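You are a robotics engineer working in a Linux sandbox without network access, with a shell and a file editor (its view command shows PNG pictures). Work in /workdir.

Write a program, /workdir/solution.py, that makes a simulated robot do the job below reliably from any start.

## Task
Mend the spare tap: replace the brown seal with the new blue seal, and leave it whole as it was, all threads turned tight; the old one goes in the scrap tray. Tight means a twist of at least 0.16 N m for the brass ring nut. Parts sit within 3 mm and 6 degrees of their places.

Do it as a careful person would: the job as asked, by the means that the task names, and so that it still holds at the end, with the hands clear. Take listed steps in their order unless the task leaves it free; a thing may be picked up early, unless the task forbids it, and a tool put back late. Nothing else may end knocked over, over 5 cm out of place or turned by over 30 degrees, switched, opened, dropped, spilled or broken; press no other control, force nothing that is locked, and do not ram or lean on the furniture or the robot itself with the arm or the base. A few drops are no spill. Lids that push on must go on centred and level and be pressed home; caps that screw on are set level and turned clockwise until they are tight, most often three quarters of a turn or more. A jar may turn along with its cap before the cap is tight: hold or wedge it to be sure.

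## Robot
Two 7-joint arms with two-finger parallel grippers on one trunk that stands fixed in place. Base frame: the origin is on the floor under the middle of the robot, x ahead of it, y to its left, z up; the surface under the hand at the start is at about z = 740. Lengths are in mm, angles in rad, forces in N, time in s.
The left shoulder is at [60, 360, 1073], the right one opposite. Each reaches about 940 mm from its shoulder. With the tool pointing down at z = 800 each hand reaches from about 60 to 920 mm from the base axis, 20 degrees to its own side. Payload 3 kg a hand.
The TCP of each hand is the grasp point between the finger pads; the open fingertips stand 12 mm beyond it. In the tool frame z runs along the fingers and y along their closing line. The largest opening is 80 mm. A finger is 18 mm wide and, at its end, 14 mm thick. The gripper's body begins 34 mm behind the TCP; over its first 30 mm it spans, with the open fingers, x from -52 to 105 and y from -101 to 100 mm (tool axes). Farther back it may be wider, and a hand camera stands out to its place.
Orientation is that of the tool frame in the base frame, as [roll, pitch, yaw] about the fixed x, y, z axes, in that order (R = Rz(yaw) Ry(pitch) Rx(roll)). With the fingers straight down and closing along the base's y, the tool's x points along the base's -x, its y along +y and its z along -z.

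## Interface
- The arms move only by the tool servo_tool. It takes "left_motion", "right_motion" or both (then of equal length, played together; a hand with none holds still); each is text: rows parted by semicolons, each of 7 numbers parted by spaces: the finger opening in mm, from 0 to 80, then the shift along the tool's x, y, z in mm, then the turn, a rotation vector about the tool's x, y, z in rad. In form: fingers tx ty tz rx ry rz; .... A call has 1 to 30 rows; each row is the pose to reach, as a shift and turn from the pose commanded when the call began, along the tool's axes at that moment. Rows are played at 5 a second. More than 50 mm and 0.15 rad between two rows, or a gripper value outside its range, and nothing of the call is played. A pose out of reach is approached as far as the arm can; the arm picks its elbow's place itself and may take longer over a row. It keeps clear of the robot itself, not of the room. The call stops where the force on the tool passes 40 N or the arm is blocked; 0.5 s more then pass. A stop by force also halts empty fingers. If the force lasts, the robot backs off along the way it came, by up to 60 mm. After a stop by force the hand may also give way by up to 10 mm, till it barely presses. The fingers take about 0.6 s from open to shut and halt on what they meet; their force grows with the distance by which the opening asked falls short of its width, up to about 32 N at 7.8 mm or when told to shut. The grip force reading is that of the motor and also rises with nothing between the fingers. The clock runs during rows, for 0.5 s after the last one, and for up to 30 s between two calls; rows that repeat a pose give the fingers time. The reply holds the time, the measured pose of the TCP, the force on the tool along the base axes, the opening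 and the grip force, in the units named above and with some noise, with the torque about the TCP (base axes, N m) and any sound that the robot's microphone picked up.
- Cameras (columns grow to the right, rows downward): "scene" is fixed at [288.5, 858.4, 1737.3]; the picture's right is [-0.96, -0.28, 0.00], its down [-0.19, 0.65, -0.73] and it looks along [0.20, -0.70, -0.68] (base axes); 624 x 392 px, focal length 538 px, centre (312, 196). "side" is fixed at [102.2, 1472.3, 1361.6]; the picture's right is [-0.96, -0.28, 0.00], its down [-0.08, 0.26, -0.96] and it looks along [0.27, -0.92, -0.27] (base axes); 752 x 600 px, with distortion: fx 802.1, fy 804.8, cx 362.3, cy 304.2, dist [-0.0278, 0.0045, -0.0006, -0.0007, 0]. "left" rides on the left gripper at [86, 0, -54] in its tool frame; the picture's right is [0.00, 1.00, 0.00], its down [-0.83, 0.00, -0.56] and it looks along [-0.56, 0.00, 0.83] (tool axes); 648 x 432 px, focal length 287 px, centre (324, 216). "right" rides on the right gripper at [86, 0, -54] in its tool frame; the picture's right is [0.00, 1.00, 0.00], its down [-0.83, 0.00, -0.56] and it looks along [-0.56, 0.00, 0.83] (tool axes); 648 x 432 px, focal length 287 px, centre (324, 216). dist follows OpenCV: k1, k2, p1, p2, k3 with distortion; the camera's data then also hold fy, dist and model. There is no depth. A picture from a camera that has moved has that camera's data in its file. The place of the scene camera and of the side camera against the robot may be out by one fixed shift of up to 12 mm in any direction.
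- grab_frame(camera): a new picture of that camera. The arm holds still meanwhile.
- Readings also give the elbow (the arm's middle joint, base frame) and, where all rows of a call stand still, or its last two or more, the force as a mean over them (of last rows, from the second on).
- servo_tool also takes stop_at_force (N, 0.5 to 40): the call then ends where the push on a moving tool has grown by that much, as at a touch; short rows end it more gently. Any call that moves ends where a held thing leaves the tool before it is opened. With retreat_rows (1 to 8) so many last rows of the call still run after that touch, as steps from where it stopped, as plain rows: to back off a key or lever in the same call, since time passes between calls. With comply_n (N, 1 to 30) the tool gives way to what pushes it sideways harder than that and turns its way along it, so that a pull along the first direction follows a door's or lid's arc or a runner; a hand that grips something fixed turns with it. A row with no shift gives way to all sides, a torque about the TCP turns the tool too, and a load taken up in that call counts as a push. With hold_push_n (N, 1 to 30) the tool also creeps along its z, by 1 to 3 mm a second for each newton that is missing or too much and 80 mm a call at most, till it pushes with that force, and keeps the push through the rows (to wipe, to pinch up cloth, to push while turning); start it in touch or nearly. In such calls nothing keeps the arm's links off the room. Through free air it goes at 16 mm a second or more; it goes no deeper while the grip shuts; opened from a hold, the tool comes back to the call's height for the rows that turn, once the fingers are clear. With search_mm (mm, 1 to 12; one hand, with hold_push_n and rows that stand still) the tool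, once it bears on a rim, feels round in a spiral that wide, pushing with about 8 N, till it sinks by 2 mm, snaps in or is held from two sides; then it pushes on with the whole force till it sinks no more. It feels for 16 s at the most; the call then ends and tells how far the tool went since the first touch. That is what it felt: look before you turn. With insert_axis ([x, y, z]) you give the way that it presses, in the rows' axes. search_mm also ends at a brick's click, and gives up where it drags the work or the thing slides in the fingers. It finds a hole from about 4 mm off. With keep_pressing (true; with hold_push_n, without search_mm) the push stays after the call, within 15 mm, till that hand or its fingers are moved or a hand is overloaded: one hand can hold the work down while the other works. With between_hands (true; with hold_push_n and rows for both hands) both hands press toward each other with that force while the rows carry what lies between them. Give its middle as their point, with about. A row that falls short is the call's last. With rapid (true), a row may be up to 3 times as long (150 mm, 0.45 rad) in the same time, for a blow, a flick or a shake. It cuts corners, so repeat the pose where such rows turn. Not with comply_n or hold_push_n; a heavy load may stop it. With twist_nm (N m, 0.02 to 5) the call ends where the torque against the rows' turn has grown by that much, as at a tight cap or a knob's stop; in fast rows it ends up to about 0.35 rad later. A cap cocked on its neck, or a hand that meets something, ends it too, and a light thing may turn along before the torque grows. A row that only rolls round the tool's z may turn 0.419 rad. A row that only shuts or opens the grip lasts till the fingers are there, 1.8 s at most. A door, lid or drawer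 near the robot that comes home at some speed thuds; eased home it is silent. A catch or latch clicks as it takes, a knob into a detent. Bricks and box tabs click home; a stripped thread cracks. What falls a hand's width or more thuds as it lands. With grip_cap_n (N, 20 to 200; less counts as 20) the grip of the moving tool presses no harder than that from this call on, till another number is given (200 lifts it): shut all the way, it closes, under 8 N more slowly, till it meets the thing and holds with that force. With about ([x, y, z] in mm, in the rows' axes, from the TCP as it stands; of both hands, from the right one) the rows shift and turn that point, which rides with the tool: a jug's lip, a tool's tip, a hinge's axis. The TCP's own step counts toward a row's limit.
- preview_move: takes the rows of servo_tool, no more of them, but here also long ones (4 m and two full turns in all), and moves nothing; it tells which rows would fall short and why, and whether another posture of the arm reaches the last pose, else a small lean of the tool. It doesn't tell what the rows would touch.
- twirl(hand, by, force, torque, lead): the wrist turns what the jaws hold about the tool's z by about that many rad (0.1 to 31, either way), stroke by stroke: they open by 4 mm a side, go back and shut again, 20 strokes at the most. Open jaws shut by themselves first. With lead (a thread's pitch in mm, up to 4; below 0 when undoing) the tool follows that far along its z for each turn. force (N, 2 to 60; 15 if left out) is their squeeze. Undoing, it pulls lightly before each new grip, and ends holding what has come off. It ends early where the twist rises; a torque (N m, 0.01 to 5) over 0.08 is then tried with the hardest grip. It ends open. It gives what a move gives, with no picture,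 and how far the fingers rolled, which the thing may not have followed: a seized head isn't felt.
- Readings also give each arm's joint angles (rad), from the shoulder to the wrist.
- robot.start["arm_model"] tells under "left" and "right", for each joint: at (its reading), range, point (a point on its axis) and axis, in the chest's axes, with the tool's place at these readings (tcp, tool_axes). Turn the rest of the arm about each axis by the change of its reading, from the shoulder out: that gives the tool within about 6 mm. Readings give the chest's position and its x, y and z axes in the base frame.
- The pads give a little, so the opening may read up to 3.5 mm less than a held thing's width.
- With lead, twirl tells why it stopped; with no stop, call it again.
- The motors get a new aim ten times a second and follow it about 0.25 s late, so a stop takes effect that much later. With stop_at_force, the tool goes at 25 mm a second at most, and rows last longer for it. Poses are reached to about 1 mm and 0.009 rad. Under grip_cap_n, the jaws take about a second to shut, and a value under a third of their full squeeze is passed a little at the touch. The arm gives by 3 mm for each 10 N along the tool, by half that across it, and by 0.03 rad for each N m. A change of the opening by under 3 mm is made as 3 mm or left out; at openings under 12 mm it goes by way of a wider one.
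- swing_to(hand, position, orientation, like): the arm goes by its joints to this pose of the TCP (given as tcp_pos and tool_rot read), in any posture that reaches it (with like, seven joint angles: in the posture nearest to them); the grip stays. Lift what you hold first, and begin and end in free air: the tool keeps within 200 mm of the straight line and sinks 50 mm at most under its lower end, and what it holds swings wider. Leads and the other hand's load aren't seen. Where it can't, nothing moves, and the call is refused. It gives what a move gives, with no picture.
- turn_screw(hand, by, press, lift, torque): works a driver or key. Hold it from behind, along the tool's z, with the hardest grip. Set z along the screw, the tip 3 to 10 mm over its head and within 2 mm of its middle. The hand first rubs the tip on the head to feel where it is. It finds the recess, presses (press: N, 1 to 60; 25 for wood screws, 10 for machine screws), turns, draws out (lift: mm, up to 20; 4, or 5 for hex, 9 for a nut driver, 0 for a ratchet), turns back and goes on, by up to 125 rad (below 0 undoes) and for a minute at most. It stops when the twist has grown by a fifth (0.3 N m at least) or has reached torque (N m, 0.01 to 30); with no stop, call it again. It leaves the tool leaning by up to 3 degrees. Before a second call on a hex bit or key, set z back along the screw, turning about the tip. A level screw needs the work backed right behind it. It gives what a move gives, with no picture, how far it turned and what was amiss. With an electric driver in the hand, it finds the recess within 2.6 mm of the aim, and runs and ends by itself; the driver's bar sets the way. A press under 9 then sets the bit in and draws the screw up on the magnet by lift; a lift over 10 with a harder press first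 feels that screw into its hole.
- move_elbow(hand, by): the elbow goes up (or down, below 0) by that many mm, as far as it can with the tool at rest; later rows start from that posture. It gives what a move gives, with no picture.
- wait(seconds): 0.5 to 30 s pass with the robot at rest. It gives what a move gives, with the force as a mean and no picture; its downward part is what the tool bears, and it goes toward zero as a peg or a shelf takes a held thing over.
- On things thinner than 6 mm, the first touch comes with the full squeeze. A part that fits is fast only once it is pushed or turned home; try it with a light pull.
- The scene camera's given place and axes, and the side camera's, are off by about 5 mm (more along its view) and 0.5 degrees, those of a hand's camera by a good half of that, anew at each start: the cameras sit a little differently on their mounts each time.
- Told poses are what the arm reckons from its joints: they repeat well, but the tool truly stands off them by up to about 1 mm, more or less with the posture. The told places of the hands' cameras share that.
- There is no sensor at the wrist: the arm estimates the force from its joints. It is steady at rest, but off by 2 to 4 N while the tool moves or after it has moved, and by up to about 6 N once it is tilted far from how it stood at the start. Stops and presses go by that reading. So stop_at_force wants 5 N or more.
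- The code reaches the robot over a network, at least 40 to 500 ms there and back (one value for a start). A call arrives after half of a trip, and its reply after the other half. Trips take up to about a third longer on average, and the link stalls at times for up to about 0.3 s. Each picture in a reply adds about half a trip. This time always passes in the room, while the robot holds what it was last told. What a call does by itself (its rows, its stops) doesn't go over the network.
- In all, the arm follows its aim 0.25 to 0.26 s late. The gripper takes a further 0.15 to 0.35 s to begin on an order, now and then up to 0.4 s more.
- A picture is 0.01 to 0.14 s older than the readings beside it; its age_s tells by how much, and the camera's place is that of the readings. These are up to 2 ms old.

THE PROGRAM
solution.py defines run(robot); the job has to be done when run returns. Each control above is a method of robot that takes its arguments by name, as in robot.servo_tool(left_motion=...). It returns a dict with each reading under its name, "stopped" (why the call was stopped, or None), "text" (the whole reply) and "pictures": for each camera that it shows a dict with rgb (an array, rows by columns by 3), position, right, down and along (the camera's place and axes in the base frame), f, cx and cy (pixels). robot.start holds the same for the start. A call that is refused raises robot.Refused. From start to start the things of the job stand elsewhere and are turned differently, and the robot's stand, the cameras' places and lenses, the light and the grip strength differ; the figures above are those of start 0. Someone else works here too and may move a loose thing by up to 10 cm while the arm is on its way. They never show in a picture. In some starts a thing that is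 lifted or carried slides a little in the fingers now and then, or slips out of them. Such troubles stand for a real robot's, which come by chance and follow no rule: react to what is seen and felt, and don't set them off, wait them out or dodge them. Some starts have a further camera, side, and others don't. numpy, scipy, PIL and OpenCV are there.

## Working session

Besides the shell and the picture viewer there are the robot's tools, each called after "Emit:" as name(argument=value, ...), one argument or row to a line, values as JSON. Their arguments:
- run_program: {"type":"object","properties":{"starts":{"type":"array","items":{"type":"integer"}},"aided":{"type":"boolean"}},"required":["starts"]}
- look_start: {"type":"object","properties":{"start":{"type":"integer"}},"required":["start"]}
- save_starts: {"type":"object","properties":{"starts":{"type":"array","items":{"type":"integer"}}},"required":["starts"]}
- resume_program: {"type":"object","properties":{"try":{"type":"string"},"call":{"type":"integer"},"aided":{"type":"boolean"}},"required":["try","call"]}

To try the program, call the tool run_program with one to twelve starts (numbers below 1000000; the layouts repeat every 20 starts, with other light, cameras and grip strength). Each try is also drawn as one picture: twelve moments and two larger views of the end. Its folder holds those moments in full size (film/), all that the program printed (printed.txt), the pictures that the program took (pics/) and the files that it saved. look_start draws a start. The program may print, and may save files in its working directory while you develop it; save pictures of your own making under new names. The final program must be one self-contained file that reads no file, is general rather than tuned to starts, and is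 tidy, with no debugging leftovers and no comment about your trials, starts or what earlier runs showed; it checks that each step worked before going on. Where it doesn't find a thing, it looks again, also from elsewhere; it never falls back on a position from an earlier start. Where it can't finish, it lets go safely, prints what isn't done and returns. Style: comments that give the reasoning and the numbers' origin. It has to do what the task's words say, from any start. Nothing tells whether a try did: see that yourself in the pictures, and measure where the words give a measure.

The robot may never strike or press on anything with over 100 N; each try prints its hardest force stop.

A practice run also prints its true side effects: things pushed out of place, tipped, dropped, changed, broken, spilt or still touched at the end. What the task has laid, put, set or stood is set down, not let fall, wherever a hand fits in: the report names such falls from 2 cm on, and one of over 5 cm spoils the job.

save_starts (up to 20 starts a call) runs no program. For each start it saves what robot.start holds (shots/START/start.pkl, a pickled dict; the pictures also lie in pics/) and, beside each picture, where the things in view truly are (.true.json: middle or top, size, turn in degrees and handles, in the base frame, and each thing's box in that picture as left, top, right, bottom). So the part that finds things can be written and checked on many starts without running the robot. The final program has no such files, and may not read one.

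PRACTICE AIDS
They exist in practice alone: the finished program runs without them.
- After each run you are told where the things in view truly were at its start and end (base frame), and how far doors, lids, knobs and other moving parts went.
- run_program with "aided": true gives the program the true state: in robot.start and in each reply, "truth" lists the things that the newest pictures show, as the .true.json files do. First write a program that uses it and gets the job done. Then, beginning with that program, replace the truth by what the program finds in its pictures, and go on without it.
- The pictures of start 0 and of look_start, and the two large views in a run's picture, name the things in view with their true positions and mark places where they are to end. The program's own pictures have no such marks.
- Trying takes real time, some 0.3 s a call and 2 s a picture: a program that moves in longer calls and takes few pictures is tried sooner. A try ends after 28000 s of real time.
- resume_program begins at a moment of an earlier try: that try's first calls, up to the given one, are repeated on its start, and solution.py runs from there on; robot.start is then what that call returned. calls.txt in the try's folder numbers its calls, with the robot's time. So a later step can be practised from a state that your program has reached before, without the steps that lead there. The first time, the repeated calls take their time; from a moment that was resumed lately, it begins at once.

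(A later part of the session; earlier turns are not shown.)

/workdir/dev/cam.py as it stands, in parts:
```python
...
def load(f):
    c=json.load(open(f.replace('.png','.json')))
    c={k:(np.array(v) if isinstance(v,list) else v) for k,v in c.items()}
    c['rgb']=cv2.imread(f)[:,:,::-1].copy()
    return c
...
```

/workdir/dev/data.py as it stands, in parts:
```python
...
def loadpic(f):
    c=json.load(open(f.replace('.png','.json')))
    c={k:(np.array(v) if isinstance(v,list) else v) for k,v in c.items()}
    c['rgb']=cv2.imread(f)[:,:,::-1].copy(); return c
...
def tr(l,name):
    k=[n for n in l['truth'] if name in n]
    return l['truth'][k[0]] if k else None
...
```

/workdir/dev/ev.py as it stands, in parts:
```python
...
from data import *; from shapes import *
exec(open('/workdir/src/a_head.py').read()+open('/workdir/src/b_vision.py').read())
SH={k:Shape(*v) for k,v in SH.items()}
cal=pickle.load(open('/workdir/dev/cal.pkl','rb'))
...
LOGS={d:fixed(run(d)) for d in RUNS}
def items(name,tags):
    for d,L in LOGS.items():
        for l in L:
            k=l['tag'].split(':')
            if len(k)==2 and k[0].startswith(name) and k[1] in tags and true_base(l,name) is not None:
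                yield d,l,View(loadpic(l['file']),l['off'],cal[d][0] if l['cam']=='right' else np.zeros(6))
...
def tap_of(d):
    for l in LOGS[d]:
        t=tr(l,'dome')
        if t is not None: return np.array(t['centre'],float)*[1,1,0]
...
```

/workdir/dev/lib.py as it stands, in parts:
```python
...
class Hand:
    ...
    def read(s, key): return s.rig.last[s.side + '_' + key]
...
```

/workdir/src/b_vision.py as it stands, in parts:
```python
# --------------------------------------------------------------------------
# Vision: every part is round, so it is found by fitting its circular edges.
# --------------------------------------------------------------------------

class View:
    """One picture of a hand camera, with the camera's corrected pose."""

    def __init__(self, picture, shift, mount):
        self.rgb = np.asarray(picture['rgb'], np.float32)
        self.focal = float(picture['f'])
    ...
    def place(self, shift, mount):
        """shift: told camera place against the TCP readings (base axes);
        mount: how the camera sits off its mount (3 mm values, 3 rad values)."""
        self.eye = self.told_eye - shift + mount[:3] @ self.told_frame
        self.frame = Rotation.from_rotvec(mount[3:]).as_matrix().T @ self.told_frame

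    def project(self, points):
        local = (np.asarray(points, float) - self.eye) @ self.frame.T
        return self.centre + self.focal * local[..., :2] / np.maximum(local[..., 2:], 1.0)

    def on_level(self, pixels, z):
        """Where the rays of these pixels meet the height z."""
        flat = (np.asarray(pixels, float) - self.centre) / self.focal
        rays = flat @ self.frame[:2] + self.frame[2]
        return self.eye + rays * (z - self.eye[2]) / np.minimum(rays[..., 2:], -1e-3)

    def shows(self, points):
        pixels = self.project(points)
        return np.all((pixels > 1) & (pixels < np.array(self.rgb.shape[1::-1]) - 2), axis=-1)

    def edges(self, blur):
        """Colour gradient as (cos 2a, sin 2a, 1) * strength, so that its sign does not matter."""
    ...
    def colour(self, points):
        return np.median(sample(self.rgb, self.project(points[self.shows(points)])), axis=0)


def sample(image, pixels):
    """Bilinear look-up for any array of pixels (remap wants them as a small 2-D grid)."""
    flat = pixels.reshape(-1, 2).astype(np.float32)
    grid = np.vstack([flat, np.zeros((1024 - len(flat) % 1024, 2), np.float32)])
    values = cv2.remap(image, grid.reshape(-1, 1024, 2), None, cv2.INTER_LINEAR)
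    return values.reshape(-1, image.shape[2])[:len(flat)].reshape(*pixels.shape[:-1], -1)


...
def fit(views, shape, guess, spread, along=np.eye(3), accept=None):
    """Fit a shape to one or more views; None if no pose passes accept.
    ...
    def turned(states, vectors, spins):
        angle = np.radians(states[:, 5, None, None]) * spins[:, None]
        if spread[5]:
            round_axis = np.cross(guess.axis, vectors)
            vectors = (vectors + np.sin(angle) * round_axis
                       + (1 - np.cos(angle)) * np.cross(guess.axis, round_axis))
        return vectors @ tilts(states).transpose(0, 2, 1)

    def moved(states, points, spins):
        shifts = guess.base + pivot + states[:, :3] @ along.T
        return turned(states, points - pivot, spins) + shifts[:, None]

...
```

```bash
cd /workdir && cat > src/a_head.py <<'EOF'
"""Mend the spare tap: strip it down, swap the brown seal for the blue one, and rebuild it.

From the bottom up the tap is: flange, seal, spout sleeve, slip ring, ring nut, dome and handle.
All of them are threaded on a brass post, which ends in a thin stem. The right hand does the work;
the left one takes the old seal to the tray, which lies on its side. Things are found with the
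hand cameras, and each step is checked by sight, touch, grip width or sound before the next.

Lengths are in mm, forces in N and angles in degrees, unless a name says otherwise.
"""
from collections import namedtuple
from functools import partial

import cv2
import numpy as np
from scipy import ndimage
from scipy.optimize import least_squares
from scipy.spatial.transform import Rotation

UP = np.array([0.0, 0.0, 1.0])
FLAT = np.array([1.0, 1.0, 0.0])


def unit(vector):
    return vector / np.linalg.norm(vector)


def level(heading):
    """A level frame whose x points along a heading."""
    return Rotation.from_euler('z', heading, degrees=True).as_matrix()


def toward(heading):
    return level(heading)[:, 0]


def heading_of(vector):
    return np.degrees(np.arctan2(vector[1], vector[0]))


def nearest_turn(angle, near, period=360):
    """The angle, give or take whole periods, that lies nearest to another."""
    return near + (angle - near + period / 2) % period - period / 2


def apart(one, other):
    """Distance as seen from above."""
    return np.linalg.norm((one - other) * FLAT, axis=-1)


def at_height(point, z):
    return point * FLAT + z * UP


class Pose(namedtuple('Pose', 'base frame score', defaults=(np.eye(3), 0.0))):
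    """The middle of a part's underside, its frame (x along its lever or tube, z along its
    axis), and how well a picture bore that out."""

    @property
    def axis(self):
        return self.frame[:, 2]

    @property
    def heading(self):
        return heading_of(self.frame[:, 0])

    @property
    def lean(self):
        return np.degrees(np.arccos(np.clip(self.axis[2], -1, 1)))


class Trouble(Exception):
    """A step did not work; it may be tried again."""


# --------------------------------------------------------------------------
# The tap and its bench. These are the parts' own sizes, not their places.
# --------------------------------------------------------------------------

TABLE = 740.0               # given by the task
BLOCK_TOP = TABLE + 35      # the tap's wooden block, 145 along the lever and 100 across
POST_TOP = TABLE + 114      # the post is 40 thick
STEM_TOP = TABLE + 143      # the stem is 8 thick
PEG_PLATE = TABLE + 12      # the spout's parking peg is as thick as the post ...
PEG_TOP = TABLE + 42        # ... and stands on a plate of 110 by 80
RAILS = TABLE + 12          # the rest that the new seal comes on
TRAY_FLOOR, TRAY_RIM, TRAY_SIZE = TABLE + 4, TABLE + 22, (100, 130)
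PITCH = 1.5                 # of the nut's thread, which is three turns long

# circles: radius, height over the underside, and the arc that can be seen (0 faces the camera).
# rods: straight edges (radius 0) or tubes, from one point to another in the part's frame.
Shape = namedtuple('Shape', 'circles rods', defaults=((),))

# seat: height of the underside on the finished tap; slack: how far above that it may come to
# rest before it is pushed or turned home; hold: height of the TCP over the underside; width: what
# the grip reads; face: radius and height of a circle on its top that shows its colour.
Part = namedtuple('Part', 'name seat slack hold width colour face shape')

HANDLE = Part('handle', TABLE + 129, 4, 19, 37.5, 'grey', (11, 28), Shape(
    [(5.75, 28, 0, 180), (16, 28, 0, 180), (19, 24.75, 30, 180)],
    [((30, side, 24.2), (85, side, 33.6), 0) for side in (-8, 8)]))
DOME = Part('dome', TABLE + 104, 3.5, 16, 56.2, 'grey', (16, 24), Shape(
    [(26, 21.5, 0, 180), (7.5, 24.4, 0, 180), (28.5, 0, 0, 60)]))
NUT = Part('ring nut', TABLE + 104, 7.5, 16, 48.8, 'brown', (17, 17), Shape(
    [(24.5, 17.2, 0, 180), (9, 16.6, 0, 180), (24.8, 0, 0, 60)]))
SLIP_RING = Part('slip ring', TABLE + 96, 6, 14.5, 49.5, 'grey', (23, 8), Shape(
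    [(25, 8, 0, 180), (21, 8, 0, 180), (25.5, 0.5, 0, 60), (21, 0.5, 130, 180)]))
SPOUT = Part('spout', TABLE + 59, 2.5, 40, 18.7, 'grey', (23.5, 37), Shape(
    [(25.5, 36.5, 0, 180), (21.7, 37, 0, 180), (20.7, 36, 0, 180)],
    [((35, 0, 30.3), (140, 0, 68), 9.5)]))
OLD_SEAL = Part('brown seal', TABLE + 51, 2, 14.5, 49.5, 'brown', (23.3, 8), Shape(
    [(25.3, 6.5, 90, 180), (21.3, 7, 0, 90), (25.3, 1.5, 0, 90), (21.3, 1.5, 90, 180)]))
NEW_SEAL = OLD_SEAL._replace(name='blue seal', colour='blue')
SQUASHED = 22.7             # what the grip reads on a seal with nothing inside it
TUBE_GRIP = 62              # the spout is held this far out, where its tube clears the block

PLATE = [(-35, -39.5, 12), (75, -39.5, 12), (75, 39.5, 12), (-35, 39.5, 12)]
PEG = Shape([(17.7, 42, 0, 180), (20, 40, 0, 180)],
            [(PLATE[k - 1], PLATE[k], 0) for k in range(4)])


EOF
python - <<'EOF'
s=open('/workdir/src/b_vision.py').read()
s=s.replace('''# --------------------------------------------------------------------------

class View:''','''# --------------------------------------------------------------------------

FINE, COARSE = 0.8, 1.6     # blur in px for measuring an edge and for finding it
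EDGE_FLOOR = 0.3            # gradients below this are wood grain or noise
GRID_LIMIT = 30000          # poses per search, about half a second
SEEN = 0.4                  # a part in plain view scores 0.5 to 0.9, bare wood under 0.3


class View:''')
open('/workdir/src/b_vision.py','w').write(s)
EOF
cat > src/c_find.py <<'EOF'


def confirm(view, shape, belief, spread, along=np.eye(3)):
    """The believed pose, unless the picture clearly speaks for another one within spread.

    Dead reckoning from the last grip is finer than a fit (about 1 mm), so it is only given up
    when the part has slid or been moved.
    """
    kept = fit([view], shape, belief, np.minimum(spread, 1), along)
    free = fit([view], shape, belief, spread, along)
    return free if free.score > kept.score + 0.06 else belief._replace(score=kept.score)


def circle(radius, count=36):
    angles = np.arange(count) * 2 * np.pi / count
    return radius * np.c_[np.cos(angles), np.sin(angles), np.zeros(count)]


def has_colour(view, part, pose):
    """Blue over red is about 0.3 on brass, wood and the old seal, 0.9 on chrome and white
    plastic and over 5 on the new seal; the limits leave room for a camera's colour cast."""
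    face = pose.base + (circle(part.face[0]) + part.face[1] * UP) @ pose.frame.T
    if view.shows(face).mean() < 0.6:
        return False
    red, _, blue = view.colour(face)
    low, high = {'brown': (0, 0.62), 'grey': (0.55, 1.6), 'blue': (2, np.inf)}[part.colour]
    return low <= blue / (red + 1) < high


def tints(view):
    """Masks of the red and the blue pixels; the green terms keep orange wood out of the red."""
    red, green, blue = np.moveaxis(cv2.GaussianBlur(view.rgb, (0, 0), 0.7), 2, 0)
    total = red + green + blue + 30
    return ((red - 1.5 * green - np.maximum(green - blue, 0)) / total > 0.07,
            (blue - red) / total > 0.14)


def blobs(mask, least):
    """The pixels (column, row) of each patch of a mask with at least so many."""
    count, labels, stats, _ = cv2.connectedComponentsWithStats(mask.astype(np.uint8))
    return [np.argwhere(labels == k)[:, ::-1] for k in range(1, count) if stats[k, 4] >= least]


def find_handle(view, z):
    """The handle with its underside at height z, by the half red, half blue dot on its top."""
    top = z + HANDLE.face[1]
    reds, blues = ([(view.on_level(blob.mean(0), top), len(blob)) for blob in blobs(mask, 6)]
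                   for mask in tints(view))
    # The halves' middles lie 5 apart, and the lever points square to the line between them.
    guesses = [Pose(at_height((red + blue) / 2, z), level(heading_of(red - blue) - 90))
               for red, red_area in reds for blue, blue_area in blues
               if 2.5 < apart(red, blue) < 9 and 0.25 < red_area / blue_area < 4]
    poses = [fit([view], HANDLE.shape, guess, (2, 2, 0, 0, 0, 25)) for guess in guesses]
    return max((pose for pose in poses if pose.score > SEEN), key=lambda p: p.score, default=None)


def find_flat(view, part, near, reach):
    """A part that lies flat on the table, the rails or the block, within reach of a point."""
    heights = (TABLE, RAILS, BLOCK_TOP)
    if part is HANDLE:
        poses = [find_handle(view, z) for z in heights]
    elif part is NEW_SEAL:
        # A patch of blue says where to fit; a ring's worth of it is some hundred pixels.
        poses = [fit([view], part.shape, Pose(view.on_level(blob.mean(0), z + 4) - 4 * UP),
                     (12, 12, 0, 0, 0, 0), accept=partial(has_colour, view, part))
                 for blob in blobs(tints(view)[1], 60) for z in heights]
    else:
        poses = [fit([view], Shape(part.shape.circles), Pose(at_height(near, z)),
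                     (reach, reach, 0, 0, 0, 0), accept=partial(has_colour, view, part))
                 for z in (TABLE, BLOCK_TOP)]
    poses = [pose for pose in poses
             if pose and pose.score > SEEN and apart(pose.base, near) < 1.5 * reach]
    return max(poses, key=lambda pose: pose.score, default=None)


def find_tray(view):
    """The middle of the red patch that has the tray's size, or None."""
    for blob in sorted(blobs(tints(view)[0], 800), key=len, reverse=True):
        rim = view.on_level(blob, TRAY_RIM)[:, :2].astype(np.float32)
        middle, sides, _ = cv2.minAreaRect(rim)
        if np.allclose(sorted(sides), TRAY_SIZE, atol=16):
            return np.array([*middle, TRAY_FLOOR])
    return None


def clutter(view, spot):
    """The share of the table round a spot that shows edges stronger than wood grain."""
    points = spot + np.vstack([circle(radius, 2 * radius) for radius in range(5, 56, 5)])
    strength = sample(view.edges(COARSE), view.project(points))[:, 2]
    return np.mean((strength > EDGE_FLOOR ** 2) | ~view.shows(points))


def calibrate(views, shift, guess):
    """The tap's axis and the camera's mount error, from views of the handle from several sides.

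    A mount error turns with the hand and the handle does not, which tells the two apart.
    """
    dot = HANDLE.face[1] * UP
    sightings = [(view, find_handle(view, HANDLE.seat)) for view in views]
    sightings = [(view, view.project(pose.base + dot)) for view, pose in sightings
                 if pose and apart(pose.base, guess) < 25]
    if len(sightings) < len(views) - 2:
        raise Trouble('the handle cannot be made out from all sides')

    def misses(values):
        for view, _ in sightings:
            view.place(shift, values[2:])
        point = np.array([*values[:2], HANDLE.seat]) + dot
        pixels = [(view.project(point) - pixel) / 0.7 for view, pixel in sightings]
        # The task puts the mount error at about 3 mm (more along the view) and a quarter degree.
        return np.r_[np.concatenate(pixels), values[2:] / [2.5, 2.5, 5, 0.004, 0.004, 0.004]]

    values = least_squares(misses, np.r_[guess[:2], np.zeros(6)], x_scale=[1] * 5 + [0.003] * 3).x
    return np.array([*values[:2], 0.0]), values[2:]
EOF
python - <<'EOF'
s=open('/workdir/dev/ev.py').read()
s=s.replace("+open('/workdir/src/b_vision.py').read())","+open('/workdir/src/b_vision.py').read()+open('/workdir/src/c_find.py').read())")
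open('/workdir/dev/ev.py','w').write(s)
EOF
cat > /tmp/t1.py <<'EOF'
exec(open('/workdir/dev/ev.py').read())
for d,L in LOGS.items():
    tap=tap_of(d); t0=time.time()
    ls=[l for l in L if l['tag'] in('dot','handle:above','handle:open') or l['tag']=='survey' and l['cam']=='right']
    vs=[View(loadpic(l['file']),l['off'],np.zeros(6)) for l in ls]
    h=find_handle(vs[0],HANDLE.seat)
    sc=[round((find_handle(v,HANDLE.seat) or Pose(0)).score,2) for v in vs]
    a,m=calibrate(vs,ls[0]['off'],h.base)
    b=tr(ls[0],'blue seal'); p=find_flat(vs[0],NEW_SEAL,tap,300)
    tray=find_tray(vs[0])
    print(d[-7:],np.array(sc),a-tap,m[:3]-cal[d][0][:3],'blue',p and (p.base-b['centre']+[0,0,4]).round(1),p and round(p.score,2),'tray',None if tray is None else (tray-ls[0]['truth']['scrap']['top']).round(), np.array([clutter(vs[0],tap+[-150,y,740]) for y in(-320,-245,-170,-100)]+[clutter(vs[0],np.array(tr(ls[0],'ring rest')['centre'])*FLAT+UP*740)]))
EOF
python /tmp/t1.py
```

```text
_start2 [0.6  0.73 0.75 0.52 0.68 0.76 0.62] [-0.42 -0.83  0.  ] [-0.45  0.11 -0.21] blue None None tray [-2. -2.  0.] [0.   0.   0.   0.   0.42]
_start3 [0.7  0.63 0.56 0.51 0.57 0.49 0.  ] [ 0.57 -0.35  0.  ] [ 0.58 -0.3   0.93] blue [ -2.8   7.3 -12. ] 0.82 tray [-1. -5.  0.] [0.   0.   0.   0.   0.34]
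_start4 [0.65 0.77 0.81 0.65 0.73 0.79 0.42] [0.14 0.66 0.  ] [0.28 0.25 0.34] blue None None tray [-2. -2.  0.] [0.   0.   0.   0.   0.38]
_start5 [0.52 0.69 0.69 0.54 0.67 0.68 0.56] [0.24 0.06 0.  ] [-0.07 -0.03 -0.19] blue [0.5 1.6 0. ] 0.77 tray [-1. -2.  0.] [0.   0.   0.   0.   0.39]
_start6 [0.67 0.75 0.78 0.62 0.68 0.75 0.48] [-0.68  0.71  0.  ] [ 0.    0.08 -0.04] blue [-1.7  2.   0. ] 0.67 tray [-5. -4.  0.] [0.   0.   0.   0.   0.37]
_start8 [0.59 0.79 0.79 0.6  0.63 0.67 0.  ] [-0.18 -0.    0.  ] [ 0.18  0.02 -0.47] blue [-0.8  0.3  0. ] 0.81 tray [-4. -2.  0.] [0.   0.   0.   0.   0.37]
start10 [0.74 0.75 0.68 0.67 0.65 0.64 0.  ] [0.16 0.33 0.  ] [-0.08 -0.01  0.54] blue [ -1.8   9.9 -12. ] 0.78 tray [-4. -3.  0.] [0.   0.   0.   0.   0.41]
start11 [0.62 0.72 0.75 0.66 0.77 0.77 0.44] [ 0.35 -0.09  0.  ] [0.33 0.18 0.55] blue [ 0.8 -1.   0. ] 0.79 tray [-3. -2.  0.] [0.   0.   0.   0.   0.33]
start12 [0.67 0.74 0.76 0.53 0.58 0.51 0.  ] [-0.53  0.4   0.  ] [-0.19 -0.35  1.55] blue [ -0.2  10.2 -12. ] 0.76 tray [-2. -2.  0.] [0.   0.   0.   0.   0.36]
start13 [0.66 0.75 0.71 0.48 0.51 0.48 0.  ] [-0.45  0.92  0.  ] [ 0.06 -0.57  2.06] blue [-0.5  3.5  0. ] 0.78 tray [-4. -2.  0.] [0.   0.   0.   0.   0.38]
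start14 [0.7  0.73 0.73 0.63 0.7  0.67 0.  ] [0.23 0.39 0.  ] [-0.08  0.15 -0.2 ] blue [-1.   1.4  0. ] 0.87 tray [-3. -3.  0.] [0.   0.   0.   0.   0.43]
start15 [0.76 0.8  0.84 0.72 0.73 0.74 0.  ] [-0.01  0.84  0.  ] [ 0.04 -0.   -0.5 ] blue [0.7 2.3 0. ] 0.82 tray [-2. -2.  0.] [0.   0.   0.   0.   0.39]
_start7 [0.58 0.76 0.76 0.55 0.58 0.55 0.  ] [-0.39 -0.19  0.  ] [-0.49 -0.46  1.99] blue None None tray [-4. -4.  0.] [0.   0.   0.   0.   0.35]
_start9 [0.65 0.73 0.76 0.62 0.7  0.7  0.59] [-0.16 -1.14  0.  ] [-0.08  0.25 -0.22] blue [-1.1  1.1  0. ] 0.82 tray [-2. -6.  0.] [0.   0.   0.   0.   0.45]
```

```bash
cd /workdir && python - <<'EOF'
s=open('/workdir/src/c_find.py').read()
old=s[s.index("    poses = [fit([view], HANDLE.shape, guess"):s.index("def find_flat")]
new='''    poses = [fit([view], Shape(HANDLE.shape.circles[:2]), guess, (2, 2, 0, 0, 0, 0))
             for guess in guesses]
    return best(poses)


'''
s=s.replace(old,new)
s=s.replace('''def circle(radius''','''def best(poses):
    return max((pose for pose in poses if pose and pose.score > SEEN),
               key=lambda pose: pose.score, default=None)


def with_heading(views, part, pose, spread=180):
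    """The pose, spun so that the part's lever or tube lies on the edges in the views."""
    spun = fit(views, Shape([], part.shape.rods), pose, (0, 0, 0, 0, 0, spread))
    return pose._replace(frame=spun.frame)


def circle(radius''')
s=s.replace('''        poses = [find_handle(view, z) for z in heights]
''','''        poses = [find_handle(view, z) for z in (TABLE, BLOCK_TOP)]
        poses = [with_heading([view], part, pose, 25) for pose in poses if pose]
''')
s=s.replace('''    heights = (TABLE, RAILS, BLOCK_TOP)
''','').replace("for z in heights]","for z in (TABLE, RAILS, BLOCK_TOP)]")
s=s.replace('''    poses = [pose for pose in poses
             if pose and pose.score > SEEN and apart(pose.base, near) < 1.5 * reach]
    return max(poses, key=lambda pose: pose.score, default=None)
''','''    return best(pose for pose in poses if pose and apart(pose.base, near) < 1.5 * reach)
''')
open('/workdir/src/c_find.py','w').write(s)
EOF
python /tmp/t1.py | cut -c1-90
cat > src/d_hand.py <<'EOF'


# --------------------------------------------------------------------------
# Motion: absolute moves on top of servo_tool's relative rows.
# --------------------------------------------------------------------------

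FINGERS_DOWN = np.diag([-1.0, 1.0, -1.0])
CAMERA = np.array([86.2, 0.0, -54.0])           # in the tool frame, from the task
CAMERA_LOOKS = np.array([-0.562, 0.0, 0.827])
AT_TCP = np.zeros(3)


def attitude(yaw, roll, tilt):
    """Tool axes. The fingers close along the heading yaw + 90 and the camera stands toward
    yaw + 180; a positive tilt raises the camera and points the fingers that way."""
    return Rotation.from_euler('ZXY', [yaw, roll, tilt], degrees=True).as_matrix() @ FINGERS_DOWN


class Hand:
    """One arm. aim and angles (yaw, roll, tilt) track the pose that it was last told."""

    def __init__(self, robot, side):
        self.robot, self.side, self.reply = robot, side, robot.start
        self.opening = min(self.gap, 80.0)
        self.load = None                # (part, its pose in the tool frame)
        self.snaps = 0
        self.shifts, self.mount = [], np.zeros(6)
        self.adopt()

    def reading(self, name):
        return np.array(self.reply[f'{self.side}_{name}'], float)

    @property
    def at(self):
        return self.reading('tcp_pos')

    @property
    def axes(self):
        return Rotation.from_euler('xyz', self.reading('tool_rot')).as_matrix()

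    @property
    def gap(self):
        return float(self.reading('finger_gap'))

    @property
    def shift(self):
        return np.median(self.shifts, axis=0)

    @property
    def held(self):
        """Where the part in the fingers is now."""
        pose = self.load[1]
        return Pose(self.at + self.axes @ pose.base, self.axes @ pose.frame, pose.score)

    def hold(self, part, pose):
        """Note a part's pose in the fingers; they centre it along their closing line."""
        base = self.axes.T @ (pose.base - self.at) * [1, part is SPOUT, 1]
        self.load = part, Pose(base, self.axes.T @ pose.frame, pose.score)

    def measured_angles(self):
        """The yaw is counted on past 180, as the last joint (0.45 rad at yaw 0) has turned."""
        angles = Rotation.from_matrix(self.axes @ FINGERS_DOWN).as_euler('ZXY', degrees=True)
        angles[0] = nearest_turn(angles[0], np.degrees(0.45 - self.reading('joint angles')[6]))
        return angles

    def adopt(self):
        """After a stop, or a call that moves by itself, the arm is told to stay where it is."""
        self.aim, self.angles = self.at, self.measured_angles()

    def call(self, tool, **arguments):
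        self.reply = getattr(self.robot, tool)(**arguments)
        self.snaps += any('snap' in line for line in self.reply['text'].splitlines()
                          if line.startswith('heard'))
        stopped = self.reply['stopped']
        if self.load and self.opening == 0 and ('left the tool' in (stopped or '') or self.gap < 10):
            self.adopt()
            name, self.load = self.load[0].name, None
            raise Trouble(f'the {name} slipped out of the fingers')
        return stopped

    def play(self, rows, **options):
        text = '; '.join(' '.join(f'{value:.4f}' for value in (self.opening, *row)) for row in rows)
        return self.call('servo_tool', **{f'{self.side}_motion': text}, **options)

    def go(self, target=None, yaw=None, roll=None, tilt=None, point=AT_TCP, step=35, turn=7.5,
           rest=0, **options):
        """Take a point of the tool straight to a target; False if the move was stopped.

        step and turn are per row, within the limits of 50 mm and 0.15 rad. A call has at most
        22 rows of motion, which keeps its rotation vectors under half a turn.
        """
        def aimed():
            return self.aim + attitude(*self.angles) @ point

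        target = aimed() if target is None else target
        goal = np.array([old if new is None else new
                         for old, new in zip(self.angles, (yaw, roll, tilt))])
        while True:
            axes, way, swing = attitude(*self.angles), target - aimed(), goal - self.angles
            count = int(np.ceil(max(np.linalg.norm(way) / step, np.linalg.norm(swing) / turn, 1)))
            shares = np.arange(1, min(count, 22) + 1) / count
            angles = [self.angles + swing * share for share in shares]
            places = [aimed() + way * share - attitude(*each) @ point
                      for share, each in zip(shares, angles)]
            rows = [[*axes.T @ (place - self.aim),
                     *Rotation.from_matrix(axes.T @ attitude(*each)).as_rotvec()]
                    for place, each in zip(places, angles)]
            if self.play(rows + rows[-1:] * rest, **options):
                if 'stop_at_force' in options and np.linalg.norm(swing) < 1 < np.linalg.norm(way):
                    self.aim = self.aim + unit(way) * ((self.at - self.aim) @ unit(way))
                else:
                    self.adopt()
                return False
            self.aim, self.angles = places[-1], angles[-1]
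            if count <= 22:
                return True

    def trim(self):
        """In free air the arm stands within 0.6 of its aim; beyond that the tracking drifted."""
        error = self.at - self.aim
        self.aim = self.aim + error * max(0, 1 - 0.6 / max(np.linalg.norm(error), 1e-6))
        error = self.measured_angles() - self.angles
        self.angles = self.angles + error - np.clip(error, -0.3, 0.3)

    def travel(self, target=None, yaw=None, roll=None, tilt=None, **options):
        """A move through free air, which has to arrive."""
        self.trim()
        if not self.go(target, yaw, roll, tilt, **options):
            raise Trouble(f'the {self.side} hand met something on its way')
        if (np.linalg.norm(self.at - self.aim) > 6
                or np.abs(self.measured_angles() - self.angles).max() > 4):
            self.adopt()
            raise Trouble(f'the {self.side} hand cannot reach its goal')

    def rise(self, z):
        if self.aim[2] < z:
            self.go(at_height(self.aim, z), step=20)

    def feel(self, z, enough=None, force=6, step=3):
        """Go up or down toward z until a touch, and tell the height reached.

        The force estimate jumps by a few N in motion, so a touch short of `enough` only
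        counts once it has been felt twice in the same place.
        """
        enough, way = z if enough is None else enough, np.sign(z - self.aim[2])
        for _ in range(6):
            before = self.at[2]
            if (self.go(at_height(self.aim, z), step=step, stop_at_force=force)
                    or way * (self.at[2] - enough) >= 0 or abs(self.at[2] - before) < 1.5):
                break
        return self.at[2]

    def search(self, push):
        """Let the arm feel round for the hole that the held part has just missed."""
        self.play([np.zeros(6)] * 5, hold_push_n=push, search_mm=4)
        self.adopt()

    def fingers(self, opening):
        """Open (letting go) or shut the fingers, and tell the gap."""
        self.opening = opening
        if opening:
            self.load = None
        self.go(rest=2)
        return self.gap

    def view(self):
        """A picture. The told camera place and the TCP readings differ by a fixed shift."""
        picture = self.robot.grab_frame(camera=self.side)['pictures'][self.side]
        self.shifts.append(np.array(picture['position']) - self.at - self.axes @ CAMERA)
        return View(picture, self.shift, self.mount)

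    def look_at(self, target, distance, yaw, tilt=0):
        self.travel(target, yaw, 0, tilt, point=CAMERA + distance * CAMERA_LOOKS, turn=6, step=25)
        return self.view()

    def righting(self, heading=None):
        """The yaw, roll and tilt that set the held part upright, and toward a heading if given."""
        pose = self.load[1]
        x, y, z = FINGERS_DOWN @ pose.axis
        roll, tilt = np.degrees([np.arctan2(y, np.hypot(x, z)), np.arctan2(-x, z)])
        if heading is None:
            return self.angles[0], roll, tilt
        yaw = heading - heading_of(attitude(0, roll, tilt) @ pose.frame[:, 0])
        return nearest_turn(yaw, MID_YAW), roll, tilt
EOF
```

```text
_start2 [0.45 0.67 0.69 0.56 0.7  0.75 0.7 ] [-0.45 -0.85  0.  ] [-0.25 -0.   -0.1 ] blue 
_start3 [0.72 0.64 0.58 0.52 0.58 0.42 0.  ] [ 0.22 -0.3   0.  ] [-0.11  0.4  -0.67] blue 
_start4 [0.58 0.69 0.74 0.64 0.76 0.77 0.49] [0.   0.68 0.  ] [-0.29  0.29  0.52] blue Non
_start5 [0.4  0.64 0.64 0.54 0.69 0.65 0.68] [ 0.17 -0.02  0.  ] [-0.05 -0.16 -0.26] blue 
_start6 [0.61 0.69 0.76 0.66 0.72 0.74 0.61] [-0.66  0.68  0.  ] [ 0.01  0.05 -0.07] blue 
_start8 [0.69 0.75 0.76 0.68 0.75 0.74 0.  ] [-0.07  0.02  0.  ] [ 0.22 -0.1   0.22] blue 
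start10 [0.73 0.72 0.66 0.67 0.65 0.61 0.  ] [0.2  0.24 0.  ] [ 0.02 -0.05  0.54] blue [ -
start11 [0.67 0.66 0.69 0.75 0.74 0.72 0.49] [ 0.19 -0.04  0.  ] [-0.31  0.08  0.22] blue 
start12 [0.59 0.67 0.74 0.51 0.62 0.56 0.  ] [-0.31  0.32  0.  ] [-0.09 -0.55  1.48] blue 
start13 [0.61 0.67 0.71 0.45 0.56 0.53 0.  ] [-0.25  0.87  0.  ] [-0.11 -0.59  2.69] blue 
start14 [0.59 0.68 0.68 0.63 0.69 0.67 0.44] [0.25 0.37 0.  ] [ 0.65 -0.01  0.42] blue [ -
start15 [0.75 0.73 0.81 0.75 0.8  0.75 0.  ] [-0.   0.8  0. ] [ 0.09  0.04 -0.53] blue [0.
_start7 [0.6  0.74 0.74 0.5  0.62 0.56 0.  ] [-0.3  -0.18  0.  ] [-0.44 -0.59  1.7 ] blue 
_start9 [0.53 0.68 0.73 0.6  0.71 0.7  0.64] [-0.2  -1.15  0.  ] [ 0.09  0.17 -0.12] blue 
```

```bash
cd /workdir && python - <<'EOF'
s=open('/workdir/src/c_find.py').read()
old=s[s.index("    poses = [fit([view], Shape(HANDLE.shape.circles[:2])"):s.index("def find_flat")]
new='''    # The distance is left free while fitting, as an uncalibrated camera may be 8 off along its view.
    rays = [Rotation.align_vectors([guess.base + HANDLE.face[1] * UP - view.eye], [UP])[0]
            for guess in guesses]
    pose = best(fit([view], Shape(HANDLE.shape.circles), guess, (2, 2, 8, 0, 0, 0), ray.as_matrix())
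                for guess, ray in zip(guesses, rays))
    return pose and pose._replace(
        base=at_height(view.on_level(view.project(pose.base + HANDLE.face[1] * UP), top), z))


'''
s=s.replace(old,new)
open('/workdir/src/c_find.py','w').write(s)
EOF
python /tmp/t1.py | cut -c1-90; python -c "import scipy,cv2,numpy;print(scipy.__version__,cv2.__version__,numpy.__version__)"
```

```text
_start2 [0.55 0.68 0.71 0.48 0.64 0.75 0.64] [-0.36 -0.84  0.  ] [-0.39  0.04 -0.16] blue 
_start3 [0.65 0.71 0.75 0.57 0.62 0.72 0.46] [ 0.34 -0.15  0.  ] [ 0.29 -0.5   0.46] blue 
_start4 [0.58 0.73 0.77 0.61 0.67 0.76 0.58] [0.1  0.68 0.  ] [-0.09  0.2   0.11] blue Non
_start5 [0.43 0.64 0.65 0.53 0.62 0.64 0.61] [0.26 0.04 0.  ] [-0.07 -0.03 -0.32] blue [0.
_start6 [0.61 0.71 0.76 0.6  0.67 0.75 0.61] [-0.66  0.69  0.  ] [-0.05  0.14 -0.16] blue 
_start8 [0.7  0.76 0.79 0.7  0.75 0.82 0.67] [-0.03  0.08  0.  ] [0.18 0.07 0.17] blue [-0
start10 [0.69 0.69 0.61 0.67 0.69 0.76 0.64] [0.18 0.34 0.  ] [ 0.11 -0.1   0.07] blue [ -
start11 [0.68 0.7  0.76 0.66 0.71 0.76 0.58] [ 0.36 -0.08  0.  ] [-0.06  0.14  0.08] blue 
start12 [0.59 0.69 0.75 0.54 0.61 0.7  0.62] [-0.21  0.41  0.  ] [ 0.21 -0.22 -0.01] blue 
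start13 [0.59 0.71 0.74 0.51 0.62 0.64 0.6 ] [-0.    0.91  0.  ] [-0.01 -0.23  0.45] blue 
start14 [0.65 0.73 0.74 0.63 0.68 0.75 0.66] [0.11 0.48 0.  ] [-0.09  0.11  0.14] blue [-1
start15 [0.71 0.76 0.8  0.7  0.77 0.8  0.  ] [-0.01  0.84  0.  ] [ 0.08  0.02 -0.66] blue 
_start7 [0.5  0.71 0.73 0.53 0.61 0.65 0.58] [-0.09 -0.22  0.  ] [-0.19 -0.26  0.4 ] blue 
_start9 [0.59 0.69 0.73 0.58 0.67 0.67 0.59] [-0.18 -1.14  0.  ] [-0.07  0.17 -0.03] blue 
1.16.1 4.12.0 2.3.5
```

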